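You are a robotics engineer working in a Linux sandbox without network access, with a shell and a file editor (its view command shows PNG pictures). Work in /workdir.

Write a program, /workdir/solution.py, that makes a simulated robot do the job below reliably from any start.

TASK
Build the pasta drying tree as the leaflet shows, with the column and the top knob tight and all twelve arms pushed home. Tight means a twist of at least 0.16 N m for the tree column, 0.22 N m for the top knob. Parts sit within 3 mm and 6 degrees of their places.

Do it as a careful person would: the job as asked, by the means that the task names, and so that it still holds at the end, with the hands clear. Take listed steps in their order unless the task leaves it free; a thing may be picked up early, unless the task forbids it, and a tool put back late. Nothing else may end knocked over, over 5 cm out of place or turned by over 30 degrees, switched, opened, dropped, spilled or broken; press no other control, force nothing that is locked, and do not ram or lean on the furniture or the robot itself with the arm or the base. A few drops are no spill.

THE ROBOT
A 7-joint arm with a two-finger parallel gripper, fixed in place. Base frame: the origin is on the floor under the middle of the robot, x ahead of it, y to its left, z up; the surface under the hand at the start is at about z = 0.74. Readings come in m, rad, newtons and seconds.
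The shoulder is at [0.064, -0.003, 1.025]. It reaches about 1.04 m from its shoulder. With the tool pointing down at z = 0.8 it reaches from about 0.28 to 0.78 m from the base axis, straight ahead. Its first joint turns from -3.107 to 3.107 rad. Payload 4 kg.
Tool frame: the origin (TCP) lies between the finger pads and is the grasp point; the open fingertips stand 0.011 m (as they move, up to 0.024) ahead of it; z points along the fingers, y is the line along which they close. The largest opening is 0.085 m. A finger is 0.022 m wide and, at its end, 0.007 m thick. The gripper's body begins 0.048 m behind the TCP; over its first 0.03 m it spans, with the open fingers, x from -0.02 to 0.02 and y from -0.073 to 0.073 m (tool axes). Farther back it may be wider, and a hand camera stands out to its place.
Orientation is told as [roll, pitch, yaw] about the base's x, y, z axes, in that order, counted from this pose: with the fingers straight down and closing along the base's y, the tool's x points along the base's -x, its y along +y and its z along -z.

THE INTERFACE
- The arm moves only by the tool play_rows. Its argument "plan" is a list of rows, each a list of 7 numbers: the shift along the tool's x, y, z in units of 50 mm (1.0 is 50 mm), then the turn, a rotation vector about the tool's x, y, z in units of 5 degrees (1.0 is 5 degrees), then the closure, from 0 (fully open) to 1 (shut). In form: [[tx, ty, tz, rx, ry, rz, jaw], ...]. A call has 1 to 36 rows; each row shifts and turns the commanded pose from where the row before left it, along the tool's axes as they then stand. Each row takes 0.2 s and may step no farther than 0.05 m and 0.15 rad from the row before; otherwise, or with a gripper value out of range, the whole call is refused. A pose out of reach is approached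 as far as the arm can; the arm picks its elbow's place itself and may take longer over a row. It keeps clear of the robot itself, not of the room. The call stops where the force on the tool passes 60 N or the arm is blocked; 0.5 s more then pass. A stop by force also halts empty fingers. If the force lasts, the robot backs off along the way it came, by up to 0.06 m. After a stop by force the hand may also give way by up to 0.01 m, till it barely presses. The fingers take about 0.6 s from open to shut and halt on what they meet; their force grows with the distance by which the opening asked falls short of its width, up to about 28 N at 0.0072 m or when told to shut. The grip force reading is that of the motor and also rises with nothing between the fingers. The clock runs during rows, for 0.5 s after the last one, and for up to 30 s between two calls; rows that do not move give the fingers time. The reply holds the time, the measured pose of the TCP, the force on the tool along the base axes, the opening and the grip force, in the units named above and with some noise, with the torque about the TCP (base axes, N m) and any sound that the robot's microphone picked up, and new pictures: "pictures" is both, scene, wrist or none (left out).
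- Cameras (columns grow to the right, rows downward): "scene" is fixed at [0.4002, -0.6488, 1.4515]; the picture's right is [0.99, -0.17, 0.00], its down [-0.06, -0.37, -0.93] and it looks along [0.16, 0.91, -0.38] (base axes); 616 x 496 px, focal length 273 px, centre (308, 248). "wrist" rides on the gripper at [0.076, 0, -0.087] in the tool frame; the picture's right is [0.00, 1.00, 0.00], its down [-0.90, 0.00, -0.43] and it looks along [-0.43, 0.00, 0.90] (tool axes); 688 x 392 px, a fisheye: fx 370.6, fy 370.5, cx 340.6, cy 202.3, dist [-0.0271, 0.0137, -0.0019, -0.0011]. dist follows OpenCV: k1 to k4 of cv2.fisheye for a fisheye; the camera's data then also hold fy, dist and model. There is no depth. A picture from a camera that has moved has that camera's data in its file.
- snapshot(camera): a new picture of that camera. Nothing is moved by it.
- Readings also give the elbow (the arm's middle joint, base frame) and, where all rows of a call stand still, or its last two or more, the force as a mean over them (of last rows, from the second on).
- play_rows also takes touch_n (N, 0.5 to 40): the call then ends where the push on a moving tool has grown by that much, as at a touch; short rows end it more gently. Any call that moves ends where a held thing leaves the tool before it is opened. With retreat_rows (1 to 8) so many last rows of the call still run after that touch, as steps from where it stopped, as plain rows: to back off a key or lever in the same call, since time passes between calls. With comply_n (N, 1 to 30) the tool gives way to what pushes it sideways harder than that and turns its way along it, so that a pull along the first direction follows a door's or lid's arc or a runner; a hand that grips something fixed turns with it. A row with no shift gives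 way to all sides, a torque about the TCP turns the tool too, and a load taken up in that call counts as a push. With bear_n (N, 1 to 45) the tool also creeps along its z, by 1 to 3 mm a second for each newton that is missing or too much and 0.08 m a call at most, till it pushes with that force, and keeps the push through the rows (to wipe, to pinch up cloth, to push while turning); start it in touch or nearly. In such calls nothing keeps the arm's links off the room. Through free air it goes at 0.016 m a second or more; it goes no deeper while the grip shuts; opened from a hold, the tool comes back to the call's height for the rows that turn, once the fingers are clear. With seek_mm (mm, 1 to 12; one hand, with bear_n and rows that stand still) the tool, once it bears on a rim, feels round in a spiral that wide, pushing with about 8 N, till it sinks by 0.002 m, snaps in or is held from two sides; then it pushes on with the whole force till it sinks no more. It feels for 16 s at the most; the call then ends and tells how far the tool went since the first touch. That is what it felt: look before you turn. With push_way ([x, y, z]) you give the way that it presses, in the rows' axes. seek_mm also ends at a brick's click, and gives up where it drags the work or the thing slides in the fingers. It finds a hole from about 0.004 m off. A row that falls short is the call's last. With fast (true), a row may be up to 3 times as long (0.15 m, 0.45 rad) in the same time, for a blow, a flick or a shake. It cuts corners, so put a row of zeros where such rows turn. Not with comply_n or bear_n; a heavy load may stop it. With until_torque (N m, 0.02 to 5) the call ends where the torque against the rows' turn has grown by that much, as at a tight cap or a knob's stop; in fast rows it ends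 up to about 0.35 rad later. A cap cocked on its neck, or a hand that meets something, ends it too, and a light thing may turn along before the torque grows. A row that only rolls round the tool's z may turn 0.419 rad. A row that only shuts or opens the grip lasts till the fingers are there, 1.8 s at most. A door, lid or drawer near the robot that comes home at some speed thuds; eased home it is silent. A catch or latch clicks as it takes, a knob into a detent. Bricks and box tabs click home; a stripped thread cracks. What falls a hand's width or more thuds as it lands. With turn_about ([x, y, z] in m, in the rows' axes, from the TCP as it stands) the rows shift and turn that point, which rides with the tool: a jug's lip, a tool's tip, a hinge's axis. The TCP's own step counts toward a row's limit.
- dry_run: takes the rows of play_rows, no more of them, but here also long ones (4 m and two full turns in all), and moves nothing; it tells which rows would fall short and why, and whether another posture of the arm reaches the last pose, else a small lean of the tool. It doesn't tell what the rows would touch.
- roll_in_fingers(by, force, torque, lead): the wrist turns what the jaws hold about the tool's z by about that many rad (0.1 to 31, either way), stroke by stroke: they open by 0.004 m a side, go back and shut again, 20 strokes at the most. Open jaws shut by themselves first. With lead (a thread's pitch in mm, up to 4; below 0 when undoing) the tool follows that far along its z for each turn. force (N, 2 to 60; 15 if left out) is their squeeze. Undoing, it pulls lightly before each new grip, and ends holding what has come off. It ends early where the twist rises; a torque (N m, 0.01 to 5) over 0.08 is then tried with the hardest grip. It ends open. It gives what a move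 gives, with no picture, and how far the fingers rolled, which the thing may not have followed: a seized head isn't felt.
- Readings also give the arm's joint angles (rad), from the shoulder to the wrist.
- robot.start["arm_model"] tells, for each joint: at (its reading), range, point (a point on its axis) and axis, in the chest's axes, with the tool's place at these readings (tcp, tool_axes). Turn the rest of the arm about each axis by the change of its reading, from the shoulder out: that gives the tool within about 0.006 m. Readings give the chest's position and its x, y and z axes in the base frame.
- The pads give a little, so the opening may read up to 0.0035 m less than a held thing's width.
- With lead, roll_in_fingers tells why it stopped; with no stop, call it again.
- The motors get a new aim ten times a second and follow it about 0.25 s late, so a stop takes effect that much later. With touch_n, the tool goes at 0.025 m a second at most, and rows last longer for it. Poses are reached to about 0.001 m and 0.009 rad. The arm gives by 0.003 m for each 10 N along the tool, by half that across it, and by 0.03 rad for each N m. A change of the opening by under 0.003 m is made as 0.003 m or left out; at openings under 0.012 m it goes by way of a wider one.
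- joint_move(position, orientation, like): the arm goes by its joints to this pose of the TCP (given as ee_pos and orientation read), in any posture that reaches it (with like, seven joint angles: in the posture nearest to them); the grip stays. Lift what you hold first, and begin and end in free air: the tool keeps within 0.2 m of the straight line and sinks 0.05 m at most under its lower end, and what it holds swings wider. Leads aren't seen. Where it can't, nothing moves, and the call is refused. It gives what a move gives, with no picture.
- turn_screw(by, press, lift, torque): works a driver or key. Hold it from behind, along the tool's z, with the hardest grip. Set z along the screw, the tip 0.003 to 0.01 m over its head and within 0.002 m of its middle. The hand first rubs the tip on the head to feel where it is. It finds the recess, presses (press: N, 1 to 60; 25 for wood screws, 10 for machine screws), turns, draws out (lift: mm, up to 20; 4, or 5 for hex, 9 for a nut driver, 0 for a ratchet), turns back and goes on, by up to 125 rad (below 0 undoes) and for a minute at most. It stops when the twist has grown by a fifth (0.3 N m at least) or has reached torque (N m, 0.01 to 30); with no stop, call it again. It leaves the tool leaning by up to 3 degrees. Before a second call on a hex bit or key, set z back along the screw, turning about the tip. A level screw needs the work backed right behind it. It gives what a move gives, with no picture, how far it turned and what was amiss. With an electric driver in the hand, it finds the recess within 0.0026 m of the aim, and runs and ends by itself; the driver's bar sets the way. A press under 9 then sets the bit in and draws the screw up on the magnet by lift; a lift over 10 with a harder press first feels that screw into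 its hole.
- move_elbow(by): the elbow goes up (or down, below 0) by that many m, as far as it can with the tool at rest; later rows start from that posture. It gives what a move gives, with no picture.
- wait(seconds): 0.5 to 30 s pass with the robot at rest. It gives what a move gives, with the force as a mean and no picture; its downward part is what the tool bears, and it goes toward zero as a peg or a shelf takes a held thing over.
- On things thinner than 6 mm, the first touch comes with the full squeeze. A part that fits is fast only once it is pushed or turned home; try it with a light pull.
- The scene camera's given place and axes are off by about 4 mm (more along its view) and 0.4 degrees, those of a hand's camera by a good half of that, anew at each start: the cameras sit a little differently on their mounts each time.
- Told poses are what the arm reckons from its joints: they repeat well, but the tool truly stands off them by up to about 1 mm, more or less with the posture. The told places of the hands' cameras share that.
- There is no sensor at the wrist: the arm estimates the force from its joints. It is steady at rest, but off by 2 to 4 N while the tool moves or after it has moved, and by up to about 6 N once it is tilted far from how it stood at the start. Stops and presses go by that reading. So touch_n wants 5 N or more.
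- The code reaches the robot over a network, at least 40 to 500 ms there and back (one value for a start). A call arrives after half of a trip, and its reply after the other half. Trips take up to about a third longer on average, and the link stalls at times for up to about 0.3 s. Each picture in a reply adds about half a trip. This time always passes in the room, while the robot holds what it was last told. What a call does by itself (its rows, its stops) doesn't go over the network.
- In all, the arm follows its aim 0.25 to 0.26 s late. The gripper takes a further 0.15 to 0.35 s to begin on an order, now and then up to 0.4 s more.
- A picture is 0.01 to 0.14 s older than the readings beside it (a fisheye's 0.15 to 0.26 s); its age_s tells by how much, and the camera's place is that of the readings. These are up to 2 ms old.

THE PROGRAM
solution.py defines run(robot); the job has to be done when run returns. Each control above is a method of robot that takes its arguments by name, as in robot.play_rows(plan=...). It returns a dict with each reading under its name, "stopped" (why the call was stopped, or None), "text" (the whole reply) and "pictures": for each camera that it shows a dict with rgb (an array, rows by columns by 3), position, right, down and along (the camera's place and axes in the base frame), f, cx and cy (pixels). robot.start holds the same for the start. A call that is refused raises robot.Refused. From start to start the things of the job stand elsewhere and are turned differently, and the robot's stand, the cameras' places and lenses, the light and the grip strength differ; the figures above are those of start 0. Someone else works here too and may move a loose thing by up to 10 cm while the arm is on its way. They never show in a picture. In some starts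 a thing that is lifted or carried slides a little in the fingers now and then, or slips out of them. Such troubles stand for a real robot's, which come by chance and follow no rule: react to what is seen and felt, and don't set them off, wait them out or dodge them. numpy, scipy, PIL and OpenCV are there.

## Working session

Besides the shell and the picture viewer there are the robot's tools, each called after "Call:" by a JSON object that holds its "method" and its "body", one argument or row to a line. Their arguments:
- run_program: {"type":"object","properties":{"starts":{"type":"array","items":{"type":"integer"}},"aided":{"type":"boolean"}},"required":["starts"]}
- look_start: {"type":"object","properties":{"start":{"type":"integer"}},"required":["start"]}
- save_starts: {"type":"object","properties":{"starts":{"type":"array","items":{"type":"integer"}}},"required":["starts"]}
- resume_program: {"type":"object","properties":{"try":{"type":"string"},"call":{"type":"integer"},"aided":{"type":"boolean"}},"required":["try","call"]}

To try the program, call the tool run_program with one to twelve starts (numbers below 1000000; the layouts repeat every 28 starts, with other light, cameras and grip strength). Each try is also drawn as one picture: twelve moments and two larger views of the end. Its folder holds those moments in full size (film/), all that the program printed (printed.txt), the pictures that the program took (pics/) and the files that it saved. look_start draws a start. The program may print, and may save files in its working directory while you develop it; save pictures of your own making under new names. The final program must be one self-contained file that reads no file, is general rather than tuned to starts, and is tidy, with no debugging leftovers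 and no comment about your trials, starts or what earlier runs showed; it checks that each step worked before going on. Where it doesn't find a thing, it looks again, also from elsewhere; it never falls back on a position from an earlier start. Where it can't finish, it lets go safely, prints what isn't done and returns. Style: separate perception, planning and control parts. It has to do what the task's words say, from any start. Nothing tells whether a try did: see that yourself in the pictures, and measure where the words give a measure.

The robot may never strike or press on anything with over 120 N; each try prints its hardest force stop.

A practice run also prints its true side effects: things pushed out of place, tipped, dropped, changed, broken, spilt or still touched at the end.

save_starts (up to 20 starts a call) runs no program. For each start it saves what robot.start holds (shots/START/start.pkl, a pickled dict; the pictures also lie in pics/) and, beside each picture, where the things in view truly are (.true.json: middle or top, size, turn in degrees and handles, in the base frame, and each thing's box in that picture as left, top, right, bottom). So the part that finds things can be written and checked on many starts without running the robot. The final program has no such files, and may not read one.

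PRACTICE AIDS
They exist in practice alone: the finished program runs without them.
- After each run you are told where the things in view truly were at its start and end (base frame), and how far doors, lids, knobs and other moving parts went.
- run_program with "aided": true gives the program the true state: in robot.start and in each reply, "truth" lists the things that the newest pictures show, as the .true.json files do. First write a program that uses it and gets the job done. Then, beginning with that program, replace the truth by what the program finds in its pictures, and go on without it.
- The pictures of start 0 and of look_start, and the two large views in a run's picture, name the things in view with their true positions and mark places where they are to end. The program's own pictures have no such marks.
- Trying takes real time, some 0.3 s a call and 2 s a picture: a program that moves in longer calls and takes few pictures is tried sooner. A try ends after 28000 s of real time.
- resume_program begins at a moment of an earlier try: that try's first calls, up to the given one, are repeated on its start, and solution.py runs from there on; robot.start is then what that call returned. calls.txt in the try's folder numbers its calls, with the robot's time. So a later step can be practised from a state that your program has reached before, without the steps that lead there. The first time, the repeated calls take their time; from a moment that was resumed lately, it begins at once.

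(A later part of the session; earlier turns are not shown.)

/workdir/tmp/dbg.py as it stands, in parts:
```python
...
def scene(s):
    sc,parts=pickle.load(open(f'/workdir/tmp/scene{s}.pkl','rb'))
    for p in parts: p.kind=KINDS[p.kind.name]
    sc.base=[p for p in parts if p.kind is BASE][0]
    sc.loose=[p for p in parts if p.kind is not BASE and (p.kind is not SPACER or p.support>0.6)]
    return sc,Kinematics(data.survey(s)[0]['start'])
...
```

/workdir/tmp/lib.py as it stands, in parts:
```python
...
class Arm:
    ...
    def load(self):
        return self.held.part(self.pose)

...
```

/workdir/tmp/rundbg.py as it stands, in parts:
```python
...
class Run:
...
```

```bash
cd /workdir && cat src/30_finding.py
```

```text
# ======================================================================================
# Perception: finding things on the table
# ======================================================================================

class TopView:
    """The colour maps of several views, laid on level grids over an upright box."""

    def __init__(self, views, area, cell):
        self.views, self.area, self.cell = views, area, cell
        xs, ys = (np.arange(-half, half, cell) for half in area.half[:2])
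        self.places = area.pose.world(np.stack([*np.meshgrid(xs, ys), np.zeros((len(ys), len(xs)))], -1))
        self.lookups = {}

    def lookup(self, z):
        """For each view: its pixel for each cell, whether it shows it, and from how far aside."""
        if z not in self.lookups:
            pts = np.dstack([self.places[..., :2], np.full(self.places.shape[:2], z)])
            self.lookups[z] = []
            for view in self.views:
                pixels, eye = view.project(pts), view.pose.p
                shown = view.read("usable", pixels) > 0.99
                self.lookups[z].append((pixels, shown, (level_distance(pts, eye) / (eye[2] - z)).astype(np.float32)))
        return self.lookups[z]

    def layer(self, name, z, spread=0.3):
        """A map at height z; a small spread prefers the views that look straight down."""
        total, weight = 0.0, 1e-9
        for view, (pixels, shown, aside) in zip(self.views, self.lookup(z)):
            share = shown * (aside < 1.8) / (1 + (aside / spread) ** 4)
            total, weight = total + share * view.read(name, pixels), weight + share
        return (total / weight).astype(np.float32)

    def cells(self, length):
        return max(1, int(round(length / self.cell)))

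    def ring_mean(self, layer, inner, outer):
        steps = np.arange(-self.cells(outer), self.cells(outer) + 1) * self.cell
        radius = np.hypot(*np.meshgrid(steps, steps))
        kernel = ((radius >= inner) & (radius <= outer)).astype(np.float32)
        return cv2.filter2D(layer, -1, kernel / kernel.sum())

    def box_mean(self, layer, length, width, along=0.0, across=0.0):
        """Means over boxes whose length runs along the rows, so far off each cell."""
        mean = cv2.blur(layer, (self.cells(length) | 1, self.cells(width) | 1))
        return np.roll(mean, (-round(across / self.cell), -round(along / self.cell)), (0, 1))

    def best_turn(self, layer, measure, turns):
        """For each cell the best score of measure over the turns, and the bearing of that turn."""
        size = layer.shape[::-1]
        best, best_turn = np.full(layer.shape, -9, np.float32), np.zeros(layer.shape)
        for turn in turns:
            canvas = np.abs(about(2, turn)[:2, :2]) @ size + self.cells(0.06)
            warp = cv2.getRotationMatrix2D((size[0] / 2, size[1] / 2), np.degrees(turn), 1)
            warp[:, 2] += (canvas - size) / 2
            score = measure(cv2.warpAffine(layer, warp, tuple(canvas.astype(int))))
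            score = cv2.warpAffine(score, warp, size, flags=cv2.INTER_LINEAR | cv2.WARP_INVERSE_MAP)
            best_turn[score > best] = turn
            best = np.maximum(best, score)
        return best, best_turn + bearing(self.area.pose.R[:, 0])

    def rectangles(self, layer, length, width, step):
        """For each cell how well a rectangle round it is filled and its rim is empty, and its bearing."""
        def filled(turned):
            sides = sum(self.box_mean(turned, length, 0.015, across=s * (width / 2 + 0.008)) for s in (-1, 1))
            ends = sum(self.box_mean(turned, 0.015, width, along=s * (length / 2 + 0.008)) for s in (-1, 1))
            return self.box_mean(turned, length, width) - 0.08 * (sides + ends)

        return self.best_turn(layer, filled, np.radians(np.arange(0, 180, step)))

    def peaks(self, score, least, apart):
        """Cells of the local maxima, best first."""
        top = (score >= least) & (score == ndimage.maximum_filter(score, self.cells(2 * apart) | 1))
        chosen = []
        for cell in sorted(zip(*np.nonzero(top)), key=lambda c: -score[c]):
            if all(level_distance(self.places[cell], self.places[other]) > apart for other in chosen):
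                chosen.append(cell)
        return chosen


def table_points(views, shoulder):
    """The places round the robot at which the views show bare table."""
    top = TopView(views, Box(upright(at_height(shoulder, TABLE_Z)), np.array([1.2, 1.2, 0])), 0.006)
    bare = ndimage.binary_opening(top.layer("table", TABLE_Z) > 0.5, iterations=2)
    return top.places[bare]


def find_table(views, shoulder):
    """The table top as a flat box whose x points away from the robot."""
    pts = table_points(views, shoulder) - at_height(shoulder, TABLE_Z)
    if len(pts) < 3000:
        raise Trouble("the table was not found")
    bins = np.arange(-1.5, 1.5, 0.006)

    def counts(angle):
        return ndimage.gaussian_filter1d(np.histogram(pts @ heading(angle), bins)[0].astype(float), 1)

    angles = bearing(pts.mean(0)) + np.radians(np.arange(-45, 45, 0.5))
    yaw = max(angles, key=lambda angle: np.diff(counts(angle)).max())
    spans = [bins[:-1][c > 0.25 * c.max()][[0, -1]] + (0, 0.006) for c in (counts(yaw), counts(yaw + np.pi / 2))]
    frame = upright(at_height(shoulder, TABLE_Z), yaw)
    return Box(upright(frame.world([*np.mean(spans, 1), 0]), yaw), np.array([*np.ptp(spans, axis=1) / 2, 0]))


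def find_leaflet(views, table):
    """The leaning board as a thin box whose x points away from its printed face, or None."""
    top = TopView(views, table, 0.004)

    def bottom_edge(white):
        behind = top.box_mean(white, 0.02, LEAFLET_WIDTH - 0.02, along=0.012)
        before = top.box_mean(white, 0.012, LEAFLET_WIDTH - 0.02, along=-0.008)
        beside = sum(top.box_mean(white, 0.012, 0.03, 0.008, side * (LEAFLET_WIDTH / 2 + 0.02)) for side in (-1, 1))
        return behind - before - 0.1 * beside

    score, yaw = top.best_turn(top.layer("white", TABLE_Z + 0.003), bottom_edge, np.radians(np.arange(-60, 61, 1.5)))
    for cell in top.peaks(score, 0.4, 0.2):
        foot = Pose(top.places[cell], about(2, yaw[cell]) @ about(1, LEAFLET_LEAN))
        half = np.array([0.004, LEAFLET_WIDTH / 2 + 0.01, LEAFLET_HEIGHT / 2 + 0.005])
        return Box(foot @ upright((0.002, 0, LEAFLET_HEIGHT / 2)), half)
    return None


def find_racks(views, table):
    """The footprints of the racks as flat boxes whose x runs along the rails."""
    top = TopView(views, table, 0.003)
    score, yaw = top.rectangles(top.layer("wood", TABLE_Z + 0.012), RACK_LENGTH, RACK_WIDTH, 1.5)
    return [Box(upright(top.places[cell], yaw[cell]), np.array([RACK_LENGTH / 2, RACK_WIDTH / 2, 0]))
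            for cell in top.peaks(score, 0.65, 0.14)]


class Finder:
    """Finds the parts that stand or lie on the table in some views."""

    def __init__(self, views, scene):
        self.views, self.scene = [view.without(scene.screens()) for view in views], scene
        self.top = TopView(self.views, Box(scene.table.pose, scene.table.half + 0.04), 0.002)
        self.on_table = scene.table.covers(self.top.places)
        self.off_racks = np.ones_like(self.on_table)
        for rack in scene.racks:
            self.off_racks &= ~rack.covers(self.top.places, 0.005)

    def near_views(self, part):
        """The few views that show the most of a part from nearest by."""
        shares = [(view.shows(part.core()).mean(), view) for view in self.views]
        shares.sort(key=lambda pair: np.linalg.norm(pair[1].pose.p - part.middle) / (0.5 + pair[0]))
        return [view for share, view in shares if share > 0.3][:3]

    def confirmed(self, guesses, ways, least):
        """The guesses that fit edges."""
        parts = [fitted_lengthwise(guess, ways, views) for guess in guesses if (views := self.near_views(guess))]
        return self.distinct([part for part in parts if part.support >= least])

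    @staticmethod
    def distinct(parts):
        """The parts, best first, without those that lie over or under a better one."""
        kept = []
        for part in sorted(parts, key=lambda p: -p.support):
            gaps = [np.sort(k.distance(part.core() * (1, 1, 0) + k.middle[2] * UP))[2] for k in kept]
            if min(gaps, default=1) > 0.001:
                kept.append(part)
        return kept

    def standing(self, kind, least=0.6):
        top = self.top
        if kind is COLUMN:
            wood = np.mean([top.layer("wood", TABLE_Z + z, 1.5) for z in (0.01, 0.06, 0.11)], 0)
            score = top.ring_mean(wood, 0, 0.012) * self.off_racks - 0.3 * top.ring_mean(wood, 0.035, 0.05)
        else:
            layer = top.layer(kind.colour, TABLE_Z + 0.7 * kind.profile[-1][0])
            score = top.ring_mean(layer, 0.006, 0.9 * kind.radius) - top.ring_mean(layer, kind.radius + 0.005, kind.radius + 0.011)
        cells = top.peaks(score * self.on_table, 0.45, kind.radius)[:8]
        guesses = [Part(kind, upright(at_height(top.places[cell], TABLE_Z))) for cell in cells]
        return self.confirmed(guesses, lambda _: sliding(0.006), least)

    def strays(self, kind):
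        """Parts that have fallen: they may lie on their side, lean on something, or stand on a rack or the base."""
        top, width = self.top, 2 * np.median([radius for _, radius in kind.profile])
        score, yaw = top.rectangles(top.layer(kind.colour, TABLE_Z + width / 2), kind.profile[-1][0], width, 6)
        cells = top.peaks(score * self.on_table * (self.off_racks | (kind.colour != "wood")), 0.45, width)[:5]
        raised, tipped = [], []
        for cell in cells:
            ground = self.scene.ground(top.places[cell])
            raised += [Part(kind, upright(ground))]
            tipped += [lying(kind, ground, yaw[cell] + k * np.pi / 4) for k in range(4 if kind.reversible else 8)]
        tipped = self.confirmed(raised + tipped, lambda part: floating(part, (0.006, 0.006, 0.003), 0.12), 0.55)
        return (self.confirmed(raised, lambda _: sliding(0.006), 0.6)
                + [replace(part, support=part.support - (0.2 if part.standing else 0.07)) for part in tipped])

    def all_of(self, kind, wanted):
        if kind is ARM:
            return self.arms()
        parts = self.standing(kind)
        sure = sum(part.support > (0.8 if kind.colour == "wood" else 0.95) for part in parts)
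        return parts if sure >= wanted else self.distinct(parts + self.strays(kind))

    def arms(self):
        top, guesses = self.top, []

        def bar(lit):
            centre = top.box_mean(lit, 0.006, 0.006)
            flanks = np.maximum(np.roll(lit, top.cells(0.008), 0), np.roll(lit, -top.cells(0.008), 0))
            ridge = ramp((centre - top.box_mean(flanks, 0.006, 0.002)) / (centre + 30), 0.0, 0.14).astype(np.float32)
            beyond = sum(top.box_mean(ridge, 0.01, 0.002, along=s * (ARM.length / 2 + 0.008)) for s in (-1, 1))
            return top.box_mean(ridge, ARM.length - 0.004, 0.002) - 0.08 * beyond

        for height, where in ((ARM.radius, self.on_table), (RACK_HEIGHT, ~self.off_racks)):
            score, yaw = top.best_turn(top.layer("lit wood", TABLE_Z + height), bar, np.radians(np.arange(0, 180, 3)))
            for cell in top.peaks(score * where, 0.45, 0.009)[:40]:
                guesses += self.resting(top.places[cell], yaw[cell])
        arms = self.confirmed([arm for arm in guesses if not self.scene.is_rail(arm)],
                              lambda arm: floating(arm, (0.006, 0.006, 0.003), 0.04), 0.4)
        arms = [laid_down(arm, views) for arm in arms if arm.middle[2] > TABLE_Z and (views := self.near_views(arm))]
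        return [arm for arm in arms if not self.scene.is_rail(arm) and self.scene.table.covers(arm.middle, -0.012)]

    def resting(self, middle, yaw):
        """Guesses of how an arm seen at this place rests: on the table, on a rack, or across its edge."""
        ends = middle + np.outer((-1, 1), ARM.length / 2 * heading(yaw))
        spots = np.linspace(*ends, 9)
        raised = np.any([rack.covers(spots, 0.008) for rack in self.scene.racks] + [self.scene.on_base(spots)], 0)
        low, plate, high = ARM.radius, ARM.radius + RACK_FLOOR, RACK_HEIGHT
        heights = [(low, low)]
        if raised[:4].any() and raised[5:].any():
            heights = [(high, high), (plate, plate), (plate, high + 0.006), (high + 0.006, plate)]
        elif raised.any():
            heights += [(low, h)[::1 if raised[5:].any() else -1] for h in (plate, high + 0.004, high + 0.016)]
        pairs = [ends * (1, 1, 0) + np.outer(TABLE_Z + np.array(pair), UP) for pair in heights]
        return [Part(ARM, Pose(one, axes_along(other - one))) for one, other in pairs]


@dataclass
class Scene:
    """All that is known about the room: the fixed things, the tree so far and the loose parts."""
    shoulder: np.ndarray
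    table: Box = None
    leaflet: Box = None
    racks: list = field(default_factory=list)
    base: Part = None
    mounted: list = field(default_factory=list)     # support stays 0 until a part has been seen on the tree
    loose: list = field(default_factory=list)
    misses: list = field(default_factory=list)      # where a part was seen but could not be picked up

    def trust(self, part):
        return part.support - 0.25 * sum(np.linalg.norm(miss - part.middle) < 0.012 for miss in self.misses)

    def of_kind(self, kind):
        return [part for part in self.loose if part.kind is kind]

    def built(self, *kinds):
        return [part for part in self.mounted if part.kind in kinds]

    def arms_of(self, hub):
        return [arm for arm in self.built(ARM) if abs(arm.pose.p[2] - hub.middle[2]) < HUB.length / 2]

    def free_holes(self, hub):
        arms = self.arms_of(hub)
        return [hole for hole in hole_poses(hub.pose) if all(arm.pose.axis @ hole.axis < 0.7 for arm in arms)]

    def protrusion(self, arm):
        """How much further out a mounted arm ends than one that is home."""
        return level_distance(arm.reversed().p, self.base.pose.p) - HOLE_BOTTOM - ARM.length

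    def standing_out(self, allowed):
        """The mounted arms that stand out by more than is allowed, the worst first."""
        return sorted((arm for arm in self.built(ARM) if self.protrusion(arm) > allowed), key=self.protrusion)[::-1]

    def is_rail(self, arm):
        """Whether what was taken for an arm is the rail of a rack."""
        for rack in self.racks:
            ends = rack.pose.local([arm.pose.p, arm.reversed().p])
            along, across, _ = np.abs(ends.mean(0))
            if abs(across - RAIL_OFFSET) < 0.009 and np.ptp(ends[:, 1]) < 0.025 and along < RACK_LENGTH / 2 + 0.02:
                return True
        return False

    def on_base(self, pts):
        return level_distance(pts, self.base.pose.p) < BASE.radius if self.base else np.zeros(len(pts), bool)

    def ground(self, point):
        """The point under this one on which a part would rest."""
        on_rack = any(rack.covers(point) for rack in self.racks)
        return at_height(point, TABLE_Z + (BASE_HEIGHT if self.on_base(point[None])[0] else RACK_FLOOR * on_rack))

    def on_axis(self, z):
        return at_height(self.base.pose.p, z)

    def move_tree(self, shift=(0.0, 0.0), turn=0.0):
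        centre = self.base.pose.p
        for part in [self.base] + self.mounted:
            part.pose = part.pose.turned(centre, turn * UP).shifted(at_height(shift, 0))

    def screens(self):
        """The tall things, which hide the table behind them; but not the leaflet's foot, where a part may lie."""
        return self.mounted + ([replace(self.leaflet, pose=self.leaflet.pose.advanced(0.025))] if self.leaflet else [])

    def woodwork(self):
        """The things that have the colour of an arm."""
        racks = [Box(rack.pose, rack.half + RACK_HEIGHT * UP) for rack in self.racks]
        return racks + [part for part in self.mounted + self.loose if part.kind.colour == ARM.colour]

    def near_edge(self):
        """The drop at the table's edge on the robot's side, as an obstacle for parts."""
        return Wall(self.table.pose.world(-self.table.half * (1, 0, 0)), self.table.pose.R[:, 0])

    def grounds(self):
        """What parts lie on; fingers may come very near to it."""
        floors = [Box(rack.pose, rack.half + RACK_FLOOR * UP) for rack in self.racks]
        return [Wall(TABLE_Z * UP, UP)] + floors

    def fixtures(self):
        """The robot's body, the leaflet, and the walls that may stand past the table's ends and far edge."""
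        pose, half = self.table.pose, self.table.half
        walls = [Wall(pose.world(half * way), -pose.R @ way) for way in np.array([(1, 0, 0), (0, 1, 0), (0, -1, 0)])]
        robot = Box(upright(at_height(self.shoulder, TABLE_Z)), np.array([0.05, 0.05, 0.34]))
        return walls + [robot] + ([self.leaflet] if self.leaflet else [])

    def uprights(self, *without):
        """All obstacles but the grounds and the parts named."""
        rails = [Box(rack.pose @ upright((0, side * RAIL_OFFSET, 0)), np.array([RACK_LENGTH / 2, 0.007, RACK_HEIGHT]))
                 for rack in self.racks for side in (-1, 1)]
        parts = [part for part in [self.base] + self.mounted + self.loose if part and part not in without]
        return self.fixtures() + rails + parts

    def obstacles(self, *without):
        return self.grounds() + self.uprights(*without)
```

```bash
cd /workdir && cat > tmp/t_a.py <<'E'
from rundbg import *
r=Run('048_start16')
for i in range(1,18):
    c=r.calls[i]; rr=c['r']
    print(i,c.get('name') or c.get('control') or list(c.keys()), np.array(rr['ee_pos']), np.array(rr['joint angles']), rr['stopped'], np.array(rr['force']))
print(r.calls[12]['r'].get('text'))
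E
cd tmp && python3 t_a.py; ls ../runs/048_start16/pics; cat ../runs/048_start16/pics/000_scene.json; head -20 ../runs/048_start16/calls.txt
```

```text
1 ['n', 'i', 'k', 'rows', 'r', 'state', 'pic'] [0.215  0.4064 1.1   ] [ 1.197  0.291 -0.009  1.337  0.002  1.511  1.936] None [-0.8 -2.6  0.6]
2 ['n', 'i', 'k', 'rows', 'r', 'state', 'pic'] [0.1743 0.5131 1.0876] [ 1.676  0.564  0.656  1.038 -0.332  1.634 -1.487] None [ 1.  -2.1  1.8]
3 ['n', 'i', 'k', 'rows', 'r', 'state', 'pic'] [0.1743 0.5129 1.0879] [ 1.676  0.562  0.656  1.038 -0.33   1.634 -1.487] None [ 1.1 -2.2  1.7]
4 ['n', 'i', 'k', 'rows', 'r', 'state', 'pic'] [0.0189 0.523  1.0885] [ 1.702  0.524  0.108  1.019 -0.054  1.602 -1.677] None [ 0.3 -0.4 -0.3]
5 ['n', 'i', 'k', 'rows', 'r', 'state', 'pic'] [0.0191 0.523  1.0884] [ 1.7    0.524  0.108  1.019 -0.056  1.602 -1.676] None [ 0.3 -0.5  0. ]
6 ['n', 'i', 'k', 'rows', 'r', 'state', 'pic'] [-0.1318  0.4894  1.0883] [ 1.723  0.567 -0.454  1.     0.239  1.621 -1.869] None [ 2.  -1.7  2. ]
7 ['n', 'i', 'k', 'rows', 'r', 'state', 'pic'] [-0.1318  0.4894  1.0886] [ 1.723  0.567 -0.452  1.     0.237  1.621 -1.869] None [ 2.  -2.   2.2]
8 ['n', 'i', 'k', 'rows', 'r', 'state', 'pic'] [-0.2666  0.4106  1.089 ] [ 1.824  0.679 -0.97   0.995  0.55   1.696 -2.068] None [1.3 0.1 1.7]
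9 ['n', 'i', 'k', 'rows', 'r', 'state', 'pic'] [-0.2665  0.4106  1.0892] [ 1.824  0.679 -0.97   0.995  0.55   1.696 -2.068] None [ 1.2 -0.1  1.7]
10 ['n', 'i', 'k', 'rows', 'r', 'state', 'pic'] [-0.2665  0.4106  1.0891] [ 1.824  0.679 -0.97   0.995  0.55   1.696 -2.068] None [1.3 0.1 1.8]
11 ['n', 'i', 'k', 'rows', 'r', 'state', 'pic'] [-0.2665  0.4106  1.0891] [ 1.824  0.679 -0.97   0.995  0.55   1.696 -2.068] None [1.2 0.  1.8]
12 ['n', 'i', 'k', 'rows', 'r', 'state', 'pic'] [-0.3344  0.3463  1.0883] [ 1.951  0.747 -1.175  0.995  0.691  1.749 -2.154] None [ 0.4 -0.3 -1.5]
13 ['n', 'i', 'k', 'rows', 'r', 'state', 'pic'] [-0.3343  0.3465  1.0883] [ 1.951  0.747 -1.175  0.995  0.691  1.749 -2.154] None [ 0.4 -0.4 -1.8]
14 ['n', 'i', 'k', 'rows', 'r', 'state', 'pic'] [-0.3357  0.3451  1.0883] [ 1.957  0.747 -1.175  0.995  0.691  1.749 -2.149] None [ 1.5 -1.2 -0.5]
15 ['n', 'i', 'k', 'rows', 'r', 'state', 'pic'] [-0.3356  0.3452  1.0883] [ 1.957  0.747 -1.175  0.995  0.691  1.749 -2.149] None [ 1.4 -0.9 -0.6]
16 ['n', 'i', 'k', 'rows', 'r', 'state', 'pic'] [-0.3377  0.3432  1.0883] [ 1.962  0.747 -1.173  0.993  0.691  1.749 -2.154] None [ 0.1 -0.9 -0.4]
17 ['n', 'i', 'k', 'rows', 'r', 'state', 'pic'] [-0.3378  0.343   1.0883] [ 1.962  0.747 -1.173  0.995  0.691  1.749 -2.154] None [ 0.2 -0.9 -0.4]
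time: 20.2
ee_pos: [-0.3344, 0.3463, 1.0883]
orientation: [-0.002, 0.0, -2.438]
force: [0.4, -0.3, -1.5]
ft_torque: [0.21, 0.1, 0.05]
width: 0.0853
grip_force: 0.1
joint angles: [1.951, 0.747, -1.175, 0.995, 0.691, 1.749, -2.154]
elbow: [-0.0361, 0.265, 1.337]
out of reach, approached as far as the arm can: row 3 (row 3: the arm would meet the robot's body; short by 0.023 m and 0.052 rad)
joints allow a turn about the tool's z of: [0.0, -1.92]
chest position: [0.0001, -0.0, 1.0248]
chest axes: [[1.0, 0.0, 0.0], [0.0, 1.0, 0.0], [0.0, 0.0, 1.0]]
000_scene.json
000_scene.png
000_wrist.json
000_wrist.png
004_wrist.json
004_wrist.png
006_wrist.json
006_wrist.png
009_wrist.json
009_wrist.png
012_wrist.json
012_wrist.png
{"position": [0.0501, 0.6498, 1.4508], "right": [-0.9513, -0.3084, 0.0], "down": [-0.3, 0.9255, -0.2314], "along": [0.0713, -0.2201, -0.9729], "f": 243.6, "cx": 308.0, "cy": 248.0, "age_s": 0.034}1 1.4 s play_rows
2 7.7 s play_rows
3 8.5 s play_rows
4 11.1 s play_rows
5 11.8 s play_rows
6 13.7 s play_rows
7 14.4 s play_rows
8 16.3 s play_rows
9 17.2 s move_elbow
10 17.9 s play_rows
11 18.9 s move_elbow
12 20.2 s play_rows
13 21.1 s move_elbow
14 21.8 s play_rows
15 22.7 s move_elbow
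16 23.5 s play_rows
17 24.2 s play_rows
18 25.1 s move_elbow
19 25.9 s play_rows
20 26.7 s move_elbow
```

```bash
cd /workdir && cat src/80_hands.py
```

```text
# ======================================================================================
# Control: handling the parts
# ======================================================================================

class Hands:
    """Picks parts up, fits them and lets them go."""

    def __init__(self, arm, eyes):
        self.arm, self.eyes, self.scene, self.planner = arm, eyes, eyes.scene, eyes.planner

    def go(self, pose, opening=None):
        self.arm.travel(pose, self.scene.obstacles(), opening)

    # ---- taking and leaving

    def fetch(self, kind, targets):
        """Sees to it that a part of this kind is held with a grasp that suits one of the targets."""
        arm, planner = self.arm, self.planner
        if arm.held and arm.held.kind is kind and planner.placings(arm.held, targets, arm.posture()):
            return
        if arm.held:
            self.put_aside()
        placing = planner.placing_table(kind, targets)
        if placing.max() <= 0:
            raise NoWay(f"the place of the {kind.name} cannot be reached")
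        for _ in range(4):
            if self.pick_up(kind, placing):
                return
            if self.pick_up(kind, planner.placing_table(kind, planner.free_places(kind, arm.pose.p)[::4])):
                self.put_aside()
            elif parts := self.scene.of_kind(kind):
                self.shove(max(parts, key=self.scene.trust))
            else:
                break
        raise Lost(f"no {kind.name} is seen where it can be picked up")

    def pick_up(self, kind, placing):
        """Picks up a part with a grasp that suits placing; returns whether there was room to take one."""
        arm, planner = self.arm, self.planner
        for _ in range(4):
            if not (pick := planner.next_pick(kind, placing, arm.posture())):
                break
            trace("pick", kind.name, pick.score, "lean", np.arccos(-pick.grasp.axis[2]), pick.grasp.p * 1e3)
            views = self.examine(pick)
            part = self.eyes.refit(pick.part, views)
            if pick := planner.best_pick(part, placing, arm.posture()):
                trace("   anew", pick.score, pick.opening * 1e3, "lean", np.arccos(-pick.grasp.axis[2]), pick.grasp.p * 1e3)
                if kind is HUB:
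                    pick = pick.spun(self.eyes.hole_turn(Part(HUB, pick.frame), views) or 0.0)
                self.lift(pick)
                return True
        return False

    def examine(self, pick):
        """Close views of the part to be picked; the last one is from the start of the pick."""
        kind, views = pick.part.kind, []
        start = pick.tool.advanced(-self.planner.BACK_OFF)
        if not pick.part.plumb:
            options = list(itertools.product((-0.09, 0.09, -0.06, 0.06, 0.0), (0.02, 0.07, 0.14)))
            poses = [start.shifted(aside * start.R[:, 1] + rise * UP) for aside, rise in options]
            costs = [3 * rise - 6 * abs(aside) for aside, rise in options]
            views.append(self.eyes.look_from(poses, costs, pick.opening))
        elif kind is HUB and unit(start.world(CAMERA_PLACE) - pick.part.middle)[2] > 0.75:
            views.append(self.eyes.look_at(pick.part.middle, bearing(start.R[:, 0]), 0.9, 0.18))
        self.go(start, pick.opening)
        return views + [self.eyes.look()]

    def lift(self, pick):
        part, start = pick.part, pick.tool.advanced(-self.planner.BACK_OFF)
        if np.any(np.array([*self.arm.pose.gap(start), abs(self.arm.opening - pick.opening)]) > (0.02, 0.12, 0.005)):
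            self.go(start, pick.opening)
        try:
            self.take_hold(part.kind, pick.frame, pick.grasp)
        except Lost:
            self.scene.misses.append(part.middle)
            raise
        self.scene.loose.remove(part)
        self.arm.move(self.arm.aim.shifted(self.planner.LIFT * UP), step=0.012)

    def shove(self, part):
        """Pushes a part that cannot be picked up towards where it can, and looks where it has gone."""
        arm, eyes = self.arm, self.eyes
        part = eyes.refit(part, eyes.look_across(part))
        push, (above, start, touch, end) = ShovePlanner(self.planner, part).plan()
        trace("shove", part.middle * 1e3, start.p * 1e3, push.length * push.way * 1e3, start.R.T.ravel())
        arm.grip(0)
        self.go(above)
        for pose in (start, touch, end):
            if arm.push(pose, step=0.004, touch_n=7):
                break
        trace("shoved", (arm.pose.p - end.p) * 1e3, arm.force)
        arm.move(arm.pose.shifted(-0.004 * push.way))
        arm.move(arm.aim.shifted(above.p - start.p))
        eyes.take_stock(eyes.look_across(push.outcome(part)) + eyes.sweep())

    def approach(self, pose):
        """Brings the open fingers round a part, the last stretch ready to stop at a touch."""
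        self.arm.move(pose.advanced(-0.03))
        if self.arm.push(pose, step=0.005, touch_n=9) and self.arm.pose.gap(pose)[0] > 0.003:
            self.arm.move(pose.advanced(-0.05))
            raise Lost("the fingers met something on their way to a part")

    def close_on(self, kind):
        self.arm.grip(0)
        if not self.arm.grips(kind):
            width = self.arm.opening
            self.let_go(kind)
            raise Lost(f"the fingers closed to {1000 * width:.0f} mm and not on the {kind.name}")

    def take_hold(self, kind, frame, hold):
        """Grasps a part with this pose, so that it can be carried."""
        self.approach(frame @ hold)
        self.close_on(kind)
        error = (frame @ hold).inverse() @ self.arm.pose
        self.arm.held = Held(kind, hold @ Pose(error.p * (1, 0, 1), about(1, turn_vector(error.R)[1])))

    def let_go(self, kind):
        """Opens the fingers and draws them back."""
        self.arm.held = None
        self.arm.grip(open_width(kind))
        self.arm.move(self.arm.aim.advanced(-self.planner.RETREAT), step=0.012)

    def bring(self, targets):
        """Carries the held part to the way in of one of the targets; returns the part's pose at that target."""
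        held = self.arm.held
        for target, frame in self.planner.placings(held, targets, self.arm.posture())[:6]:
            with contextlib.suppress(NoWay):
                self.go((frame @ held.grasp).shifted(target.way_out))
                return frame
        raise BadGrip(f"the {held.kind.name} cannot be brought to its place as it is held")

    def put_aside(self):
        """Sets the held part down on a free spot of the table; on its side if it cannot be stood up as it is held."""
        arm, held = self.arm, self.arm.held
        try:
            frame = self.bring(self.planner.free_places(held.kind, arm.pose.p))
        except BadGrip:
            frame = self.bring(self.planner.free_places(held.kind, arm.pose.p, on_side=True))
        arm.move((frame @ held.grasp).shifted(0.03 * UP), step=0.012)
        arm.push((frame @ held.grasp).shifted(-(SET_DOWN_GAP + 0.003) * UP), step=0.004, touch_n=6)
        arm.push(arm.pose.shifted(0.002 * UP))
        self.scene.loose.append(Part(held.kind, frame.shifted(-SET_DOWN_GAP * UP), 1.0))
        self.let_go(held.kind)

    # ---- the parts on the axis of the tree

    def foot_height(self):
        return self.arm.load().pose.p[2]

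    def hover(self, target, post):
        """Brings the held part over the post, which has to be seen there; returns the part's pose at the target."""
        def centred(pose):
            return Pose(self.scene.on_axis(pose.p[2]), pose.R)

        frame = self.bring([target])
        if self.eyes.sight_post(post):
            frame = self.bring([replace(target, pose=centred(target.pose))])
        return centred(frame)

    def find_post(self, frame, top, depth):
        """Lowers the held part until the post with this top is in its bore; returns its tool pose at the frame."""
        arm = self.arm
        across = unit(at_height(arm.pose.R[:, 1], 0))
        for offset in search_offsets(0.0018 * np.cross(UP, across), 0.0018 * across, 25):
            seated = (frame @ arm.held.grasp).shifted(offset)
            above = seated.shifted((top + 0.005 - frame.p[2]) * UP)
            arm.move(above)
            arm.push(above.shifted(-(0.005 + depth) * UP), step=0.003, touch_n=6)
            trace("peck", offset * 1e3, (self.foot_height() - top) * 1e3, arm.force)
            if self.foot_height() < top - min(0.009, (top - frame.p[2]) / 2):
                return seated
            arm.move(above)
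        arm.move(above.shifted(0.02 * UP))
        raise Lost(f"the {arm.held.kind.name} does not go on its post")

    def lower(self, seated, rest):
        """Lowers the held part along its post until something bears it at about this height."""
        for _ in range(3):
            self.arm.push(seated.shifted(-0.007 * UP), step=0.005, touch_n=8)
            if self.foot_height() < rest + 0.006:
                break

    def mount(self, kind, post, rest, yaw=0.0):
        """Fetches a part and leaves it on the post, with its foot at the height rest."""
        arm, top = self.arm, post.pose.p[2] + post.kind.length
        target = Target(upright(self.scene.on_axis(rest), yaw), (top + 0.025 - rest) * UP, kind is HUB)
        self.fetch(kind, [target])
        frame = target.pose
        try:
            frame = self.hover(target, post)
            seated = self.find_post(frame, top, min(0.015, top - rest + 0.0065))
            if top - rest > FREE_DROP + 0.001:
                self.lower(seated, rest)
            trace("rest", (self.foot_height() - rest) * 1e3, arm.force)
            if self.foot_height() < rest - 0.0045:
                arm.move(arm.pose.shifted((top + 0.025 - self.foot_height()) * UP))
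                raise Lost(f"there is nothing under the {kind.name}")
            arm.push(arm.pose.shifted(0.0012 * UP))
        except Lost:
            if arm.held or level_distance(arm.pose.p, frame.p) > 0.05:
                raise
        self.scene.mounted.append(Part(kind, frame))
        self.let_go(kind)

    def reach_round(self, part, holds, turn):
        """Brings the open fingers round a mounted part for turning it; earlier holds are preferred."""
        frame, hold = self.planner.mounted_grip(
            part, stack(holds), 0.1 * np.arange(len(holds)), self.arm.posture(), turn)
        self.go((frame @ hold).advanced(-self.planner.RETREAT), max(open_width(part.kind), 0.04))
        self.approach(frame @ hold)
        return frame, hold

    def turn_hub(self, hub, turn):
        """Turns a hub that sits on the rod."""
        holds = [grasp(HUB, lean, -0.005, level, high)
                 for lean, level in ((1.4, 0.013), (1.2, 0.01), (1.0, 0.007), (0.8, 0.004)) for high in (False, True)]
        frame, hold = self.reach_round(hub, holds, turn)
        self.close_on(HUB)
        self.arm.play([frame @ spin(angle) @ hold for angle in np.linspace(0, turn, int(abs(turn) / 0.06) + 2)[1:]])
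        hub.pose = hub.pose @ spin(turn)
        self.let_go(HUB)

    def spin_down(self, part, hold, kind, most):
        """Rolls a part down its thread by something of this kind at its top, until the twist rises or by most."""
        self.reach_round(part, [hold], -1.5)
        rolled, stopped = 0.0, False
        while rolled < most - 2 and not stopped:
            self.arm.keep_elbow_up(0.05)
            angle, stopped = self.arm.roll(min(most - rolled, 12.0), THREAD_PITCH)
            trace("rolled", angle, stopped, self.arm.pose.p)
            rolled += max(angle, 1.0)
        self.let_go(kind)

    def tighten(self, part, holds, torque, stroke):
        """Turns a part slowly, grip after grip; returns whether twice in a row a short turn met the torque."""
        arm, firm = self.arm, 0
        frame, hold = self.reach_round(part, holds, -stroke)
        for count in itertools.count():
            self.close_on(part.kind)
            stop = arm.play([frame @ spin(-angle) @ hold for angle in np.arange(0.04, stroke, 0.04)], until_torque=torque)
            turned = -turn_vector(arm.pose.R @ (frame @ hold).R.T)[2]
            trace("tighten", turned, stop, arm.reply["ft_torque"], arm.force)
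            met = bool(stop) and stop != FELL_SHORT
            firm = firm + 1 if met and turned < 0.35 else 0
            if firm == 2 or count >= (9 if met else 3):
                self.let_go(part.kind)
                return firm == 2
            arm.grip(open_width(part.kind))
            arm.play([frame @ spin(-angle) @ hold for angle in np.linspace(turned, 0, int(abs(turned) / 0.1) + 2)[1:]])

    # ---- the arms

    def plug_in(self, hub):
        """Fetches an arm and pushes it home in a free hole of the hub."""
        arm, scene = self.arm, self.scene
        targets = [hole_target(hole) for hole in scene.free_holes(hub)]
        self.fetch(ARM, targets)
        self.eyes.look()
        self.eyes.check_held()
        options = self.planner.placings(arm.held, targets, arm.posture())
        if not options:
            raise BadGrip("the arm cannot be brought to a hole as it is held")
        hole = self.eyes.measure_hole(hub, options[0][0].pose.axis)
        frame = self.bring([hole_target(hole)])
        with contextlib.suppress(Lost):
            if not Insertion(arm, frame).from_outside():
                raise Trouble("the arm does not go into its hole")
        self.release_in(hole)

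    def release_in(self, hole):
        """Lets an arm go in a hole and looks whether it is home; if in doubt, also from above."""
        scene = self.scene
        scene.mounted.append(hanging(hole))
        self.let_go(ARM)
        seen = self.eyes.hanging_in(hole, [self.eyes.look()])
        if seen and seen.support > 0.45 and scene.protrusion(seen) < 2 * PROTRUSION:
            scene.mounted[-1] = seen
        else:
            self.eyes.inspect_arms()
            if not any(part.distance(hole.advanced(0.04).p) < 0.004 for part in scene.built(ARM)):
                raise Lost("the arm is not in its hole")

    def push_home(self, part):
        """Takes hold of an arm that stands out of its hole and pushes it to the bottom."""
        holes = [hole for hub in self.scene.built(HUB) for hole in hole_poses(hub.pose)]
        hole = min(holes, key=lambda hole: part.distance(hole.advanced(0.03).p))
        part.support = 0.0
        frame, hold = self.planner.mounted_grip(part, *grasp_choices(ARM), self.arm.posture())
        self.go((frame @ hold).advanced(-self.planner.RETREAT), open_width(ARM))
        self.take_hold(ARM, frame, hold)
        out = max(self.scene.protrusion(part), 0.0)
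        self.scene.mounted.remove(part)
        with contextlib.suppress(Lost):
            Insertion(self.arm, frame.advanced(-out)).from_inside()
        self.release_in(hole)


class Insertion:
    """Pushes the held arm into a hole by feel; frame is its pose at the bottom. Depths count from there outwards.

    Resistance is the force reading plus a share for how far the tool lags behind its aim, which is less noisy.
    """

    OUTSIDE, ENTERED, NEARLY, PRESSED, FORCED = 0.025, 0.014, 0.0025, -0.0025, -0.0065
    STIFFNESS, TOUCH, BOTTOM = 1500.0, 3.9, 4.8

    def __init__(self, arm, frame):
        self.arm, self.way, self.home = arm, frame.axis, frame @ arm.held.grasp
        self.tare()

    def tare(self):
        self.free_force, self.free_lag = self.arm.force, self.arm.pose.p - self.arm.aim.p

    @property
    def depth(self):
        return (self.arm.pose.p - self.free_lag - self.home.p) @ self.way

    def press(self, depth, step=0.002):
        """Aims the tip at this depth; returns the resistance."""
        self.arm.push(self.home.shifted(depth * self.way), step)
        force = self.arm.force - self.free_force
        trace("   press", depth * 1e3, "at", self.depth * 1e3, "F",
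              np.array([force @ self.way, force @ np.cross(UP, self.way), force[2]]))
        return force @ self.way + self.STIFFNESS * (self.depth - depth)

    def give_way(self):
        """Follows the sideways force, which would wedge the arm in the hole."""
        force = self.arm.force - self.free_force
        aside = force - (force @ self.way) * self.way
        self.home = self.home.shifted(0.0004 * max(np.linalg.norm(aside) - 1.5, 0) * unit(aside))

    def ease_off(self):
        """Takes the push off: a tree that is let go while it is tipped flings the arm out."""
        for _ in range(5):
            if self.press(self.depth - 0.0005) < self.TOUCH:
                break

    def from_outside(self):
        """Feels for the hole and pushes on to its bottom; returns whether it got there, else it draws out."""
        first = self.home
        for offset in search_offsets(0.0018 * UP, 0.0018 * np.cross(UP, self.way), 13):
            self.home = first.shifted(offset)
            self.press(self.OUTSIDE, 0.006)
            self.tare()
            trace("probe", offset * 1e3)
            if self.press(self.ENTERED) < self.TOUCH and self.from_inside():
                return True
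            self.press(self.OUTSIDE, 0.005)
        self.press(0.035, 0.006)
        return False

    def from_inside(self):
        """Pushes on until something resists; returns whether that was at the depth of the bottom."""
        for depth in np.arange(self.NEARLY, max(self.depth - 0.002, 2 * self.NEARLY), 0.006)[::-1]:
            self.give_way()
            if (nearly := self.press(depth, 0.004)) > self.TOUCH:
                self.ease_off()
                return False
        self.give_way()
        felt = any(self.press(depth) - nearly > self.BOTTOM for depth in (self.PRESSED, self.FORCED))
        self.ease_off()
        return felt
```

```bash
cd /workdir && cat src/90_job.py; grep -n "TROUBLE\|STEP\|stock\|!" runs/048_start17/trace.txt | cut -c1-260
```

```text
# ======================================================================================
# The job
# ======================================================================================

class Job:
    """The steps of the leaflet. Each can be begun again after trouble."""

    LEVELS = ("bottom", "middle", "top")
    ATTEMPTS, YAW_TOLERANCE, TORQUE_MARGIN = 7, np.radians(3), 1.35

    def __init__(self, robot):
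        self.arm = Arm(robot)
        self.scene = Scene(self.arm.kin.shoulder)
        self.planner = GraspPlanner(self.arm.kin, self.scene)
        self.eyes = Eyes(self.arm, self.scene, self.planner)
        self.hands = Hands(self.arm, self.eyes)
        self.left = list(self.steps())

    def steps(self):
        yield "looking over the table", self.eyes.survey
        yield "setting the column on its stud", self.set_column
        yield "screwing the column tight", self.screw_column
        for level, name in enumerate(self.LEVELS):
            yield f"fitting the {name} hub", functools.partial(self.fit_hub, level)
            yield f"fitting the {name} spacer", functools.partial(self.fit_spacer, level)
        yield "staggering the hubs", self.stagger_hubs
        yield "setting the knob on the rod", self.set_knob
        yield "screwing the knob tight", self.screw_knob
        yield "making room at the arms", self.free_arms
        for (level, name), count in itertools.product(enumerate(self.LEVELS), range(1, 5)):
            yield f"fitting arm {count} of the {name} hub", functools.partial(self.fit_arms, level, count)
        yield "checking that all arms are home", self.check_arms

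    def work(self):
        """Does the steps in their order, up to one that keeps failing."""
        while self.left and self.persist(*self.left[0]):
            del self.left[0]

    def persist(self, name, step):
        trace("STEP", name)
        trouble = None
        for attempt in range(self.ATTEMPTS):
            try:
                if trouble and self.scene.base:
                    self.recover(trouble, thorough=attempt > 1 and attempt % 2 == 0)
                step()
                return True
            except Trouble as error:
                trouble = error
                print(f"Trouble while {name}: {trouble}.")
                trace("TROUBLE", trouble)
        return False

    def recover(self, trouble, thorough):
        """Looks over the table again if something is not in its place, and gives up a bad grip."""
        if thorough or isinstance(trouble, Lost):
            self.eyes.take_stock(self.eyes.sweep())
        if self.arm.held and (thorough or isinstance(trouble, BadGrip)):
            self.hands.put_aside()

    def stand_clear(self):
        """Puts down what is still held and takes the hand up and away from the tree."""
        arm = self.arm
        with contextlib.suppress(Trouble):
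            if arm.held:
                self.hands.put_aside()
        with contextlib.suppress(Trouble):
            if self.scene.base and arm.pose.p[2] < stack_height(3) + 0.07:
                self.eyes.look_down_on(self.scene.on_axis(stack_height(3)), wrap(arm.posture()[5]), 0.25)

    def rod(self):
        return Part(ROD, upright(self.scene.on_axis(stack_height(0))))

    def set_column(self):
        if not self.scene.built(COLUMN):
            self.hands.mount(COLUMN, self.scene.base, TABLE_Z + BASE.length - FREE_DROP)
        self.eyes.confirm(self.scene.built(COLUMN)[0])

    def screw_column(self):
        holds = [grasp(COLUMN, lean, -0.009, 0.07) for lean in (0.85, 0.7, 1.1)]
        self.screw_tight(self.scene.built(COLUMN)[0], TABLE_Z + BASE_HEIGHT, COLUMN_TORQUE + 0.06,
                         grasp(ROD, 0.0, 0.0, COLUMN.length - 0.035), ROD, holds, 0.9)

    def screw_tight(self, part, seat, torque, top_hold, top, holds, stroke):
        """Spins a part down by its top, which is of the kind top, and tightens it with one of the holds."""
        for _ in range(4):
            turns_left = (part.pose.p[2] - seat) / THREAD_PITCH
            self.hands.spin_down(part, top_hold, top, 2 * np.pi * turns_left + 8)
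            part.pose = upright(self.scene.on_axis(seat))
            if self.hands.tighten(part, holds, self.TORQUE_MARGIN * torque, stroke):
                self.eyes.check_tree()
                return
        raise Trouble(f"the {part.kind.name} does not get tight")

    def fit_hub(self, level):
        hubs = self.scene.built(HUB)
        if len(hubs) == level:
            yaw = bearing(hubs[-1].pose.R[:, 0]) + HUB_STAGGER if hubs else self.planner.first_hub_yaw()
            self.hands.mount(HUB, self.rod(), stack_height(level), yaw)
        hub = self.scene.built(HUB)[level]
        self.eyes.confirm(hub)
        if (turn := self.eyes.hole_turn(hub, [self.eyes.latest])) is not None:
            self.eyes.turn_hubs({hub: turn})

    def fit_spacer(self, level):
        if len(self.scene.built(SPACER)) == level:
            self.hands.mount(SPACER, self.rod(), stack_height(level) + HUB.length)
        self.eyes.confirm(self.scene.built(SPACER)[level])

    def stagger_hubs(self):
        """Turns the upper hubs until each stands 30 degrees on from the one below."""
        hubs = self.scene.built(HUB)
        for _ in range(6):
            if not self.eyes.check_tree():
                raise Trouble("the holes of a hub are not seen")
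            yaws = np.array([bearing(hub.pose.R[:, 0]) for hub in hubs])
            errors = wrap(yaws - yaws[0] - HUB_STAGGER * np.arange(3), np.pi / 2)
            if np.ptp(errors) < self.YAW_TOLERANCE:
                return
            wrong = 1 if abs(errors[1]) > self.YAW_TOLERANCE / 2 else 2
            self.hands.turn_hub(hubs[wrong], -errors[wrong])
        raise Trouble("the hubs do not stay staggered")

    def set_knob(self):
        if not self.scene.built(KNOB):
            self.hands.mount(KNOB, self.rod(), stack_height(0) + ROD.length - FREE_DROP)
        self.eyes.confirm(self.scene.built(KNOB)[0])

    def screw_knob(self):
        hold = grasp(KNOB, 0.0, 0.0, KNOB_CENTRE - 0.012)
        self.screw_tight(self.scene.built(KNOB)[0], stack_height(3), KNOB_TORQUE, hold, KNOB, [hold], 1.4)

    def free_arms(self):
        """Pushes out the arms that lie cornered, while the tree is still slim; what fails is left for later."""
        for _ in range(3):
            cornered = [arm for arm in self.scene.of_kind(ARM) if self.planner.cornered(arm)]
            if not cornered:
                break
            try:
                self.hands.shove(max(cornered, key=self.scene.trust))
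            except Trouble as trouble:
                print(f"Trouble while making room at an arm: {trouble}.")
                trace("TROUBLE", trouble)
                self.eyes.take_stock(self.eyes.sweep())

    def fit_arms(self, level, count):
        hub = self.scene.built(HUB)[level]
        while len(self.scene.arms_of(hub)) < count:
            self.hands.plug_in(hub)
            for _ in range(2):
                if standing_out := self.scene.standing_out(2 * PROTRUSION):
                    self.hands.push_home(standing_out[0])

    def check_arms(self):
        """Looks at all arms; fits those that are missing and pushes home those that stand out."""
        for _ in range(KIT[ARM]):
            self.eyes.inspect_arms()
            if standing_out := self.scene.standing_out(PROTRUSION):
                self.hands.push_home(standing_out[0])
            elif len(self.scene.built(ARM)) == KIT[ARM]:
                return
            for level in range(3):
                self.fit_arms(level, 4)
        raise Trouble("not all arms stay home")


def run(robot):
    job = Job(robot)
    try:
        job.work()
    finally:
        job.stand_clear()
        print("Not done: " + "; ".join(name for name, _ in job.left) + "." if job.left else "The tree is built.")
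1:[0 0s c0] STEP looking over the table
2:[22 36s c1] stock c0.79 h1.00 h0.98 h0.98 s0.98 s0.94 s0.92 k1.00 a1.00 a0.99 a0.99 a0.99 a0.97 a0.89 a0.86 a0.82 a0.77 a0.72 a0.50
3:[33 83s c25] stock c0.89 h0.99 h0.89 h0.84 s0.97 s0.96 s0.93 k0.98 a1.00 a1.00 a0.99 a0.98 a0.98 a0.97 a0.90 a0.82 a0.76 a0.68 a0.49
4:[33 83s c25] STEP setting the column on its stud
15:[48 126s c45] STEP screwing the column tight
25:[72 403s c46] STEP fitting the bottom hub
38:[88 443s c52] STEP fitting the bottom spacer
49:[104 475s c53] STEP fitting the middle hub
63:[122 510s c55] STEP fitting the middle spacer
74:[137 543s c56] STEP fitting the top hub
87:[153 573s c56] STEP fitting the top spacer
98:[168 601s c57] STEP staggering the hubs
105:[172 607s c57] STEP setting the knob on the rod
123:[194 647s c59] STEP screwing the knob tight
127:[201 846s c59]    ! roll_in_fingers stopped: the twist at the wrist rose to the torque asked for
140:[230 900s c59] STEP making room at the arms
141:[230 900s c59] STEP fitting arm 1 of the bottom hub
162:[254 938s c62] STEP fitting arm 2 of the bottom hub
185:[279 978s c64] STEP fitting arm 3 of the bottom hub
203:[300 1014s c66] STEP fitting arm 4 of the bottom hub
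229:[328 1057s c68] STEP fitting arm 1 of the middle hub
248:[351 1101s c70] STEP fitting arm 2 of the middle hub
268:[374 1138s c72] STEP fitting arm 3 of the middle hub
304:[410 1192s c72] STEP fitting arm 4 of the middle hub
330:[438 1240s c74] STEP fitting arm 1 of the top hub
351:[462 1280s c76] STEP fitting arm 2 of the top hub
353:[466 1287s c77] TROUBLE the arm is no longer where it was seen
360:[490 1325s c78] stock a0.95 a0.50
418:[543 1412s c83] STEP fitting arm 3 of the top hub
436:[564 1449s c84] STEP fitting arm 4 of the top hub
437:[564 1449s c84] TROUBLE no arm is seen where it can be picked up
444:[589 1492s c86] stock 
445:[589 1492s c86] TROUBLE no arm is seen where it can be picked up
452:[613 1532s c91] stock 
453:[613 1532s c91] TROUBLE no arm is seen where it can be picked up
460:[637 1574s c95] stock 
461:[637 1574s c95] TROUBLE no arm is seen where it can be picked up
468:[661 1617s c100] stock 
469:[661 1617s c100] TROUBLE no arm is seen where it can be picked up
476:[685 1662s c105] stock 
477:[685 1662s c105] TROUBLE no arm is seen where it can be picked up
484:[709 1702s c110] stock 
485:[709 1702s c110] TROUBLE no arm is seen where it can be picked up
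```

```bash
cd /workdir && ls runs/048_start16/film shots | head -60; python3 - <<'E'
import cv2,glob,numpy as np,json
fs=sorted(glob.glob('/workdir/runs/048_start16/film/*'))
ims=[cv2.imread(f) for f in fs]
print([i.shape for i in ims][:3])
a=cv2.imread('/workdir/runs/048_start16/pics/000_scene.png')
cv2.imwrite('/workdir/tmp/a.png',np.hstack([a,ims[2][:496,:616]]))
for s in range(16):
    for f in glob.glob(f'/workdir/shots/{s}/pics/*scene.json')[:1] or glob.glob(f'/workdir/runs/*_start{s}/pics/000_scene.json')[:1]:
        j=json.load(open(f)); print(s,j['position'],j['along'])
print(json.load(open('/workdir/runs/048_start17/pics/000_scene.json')))
E
```

```text
runs/048_start16/film:
00_0s.png
01_8s.png
02_14s.png
03_19s.png
04_24s.png
05_30s.png
06_30s.png
07_36s.png
08_41s.png
09_47s.png
10_53s.png
11_57s.png

shots:
0
1
10
11
12
13
2
3
4
5
6
7
8
9
[(400, 640, 3), (400, 640, 3), (400, 640, 3)]Traceback (most recent call last):
  File "<stdin>", line 6, in <module>
    return _nx.concatenate(arrs, 1, dtype=dtype, casting=casting)
           ~~~~~~~~~~~~~~~^^^^^^^^^^^^^^^^^^^^^^^^^^^^^^^^^^^^^^^
ValueError: all the input array dimensions except for the concatenation axis must match exactly, but along dimension 0, the array at index 0 has size 496 and the array at index 1 has size 400
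```

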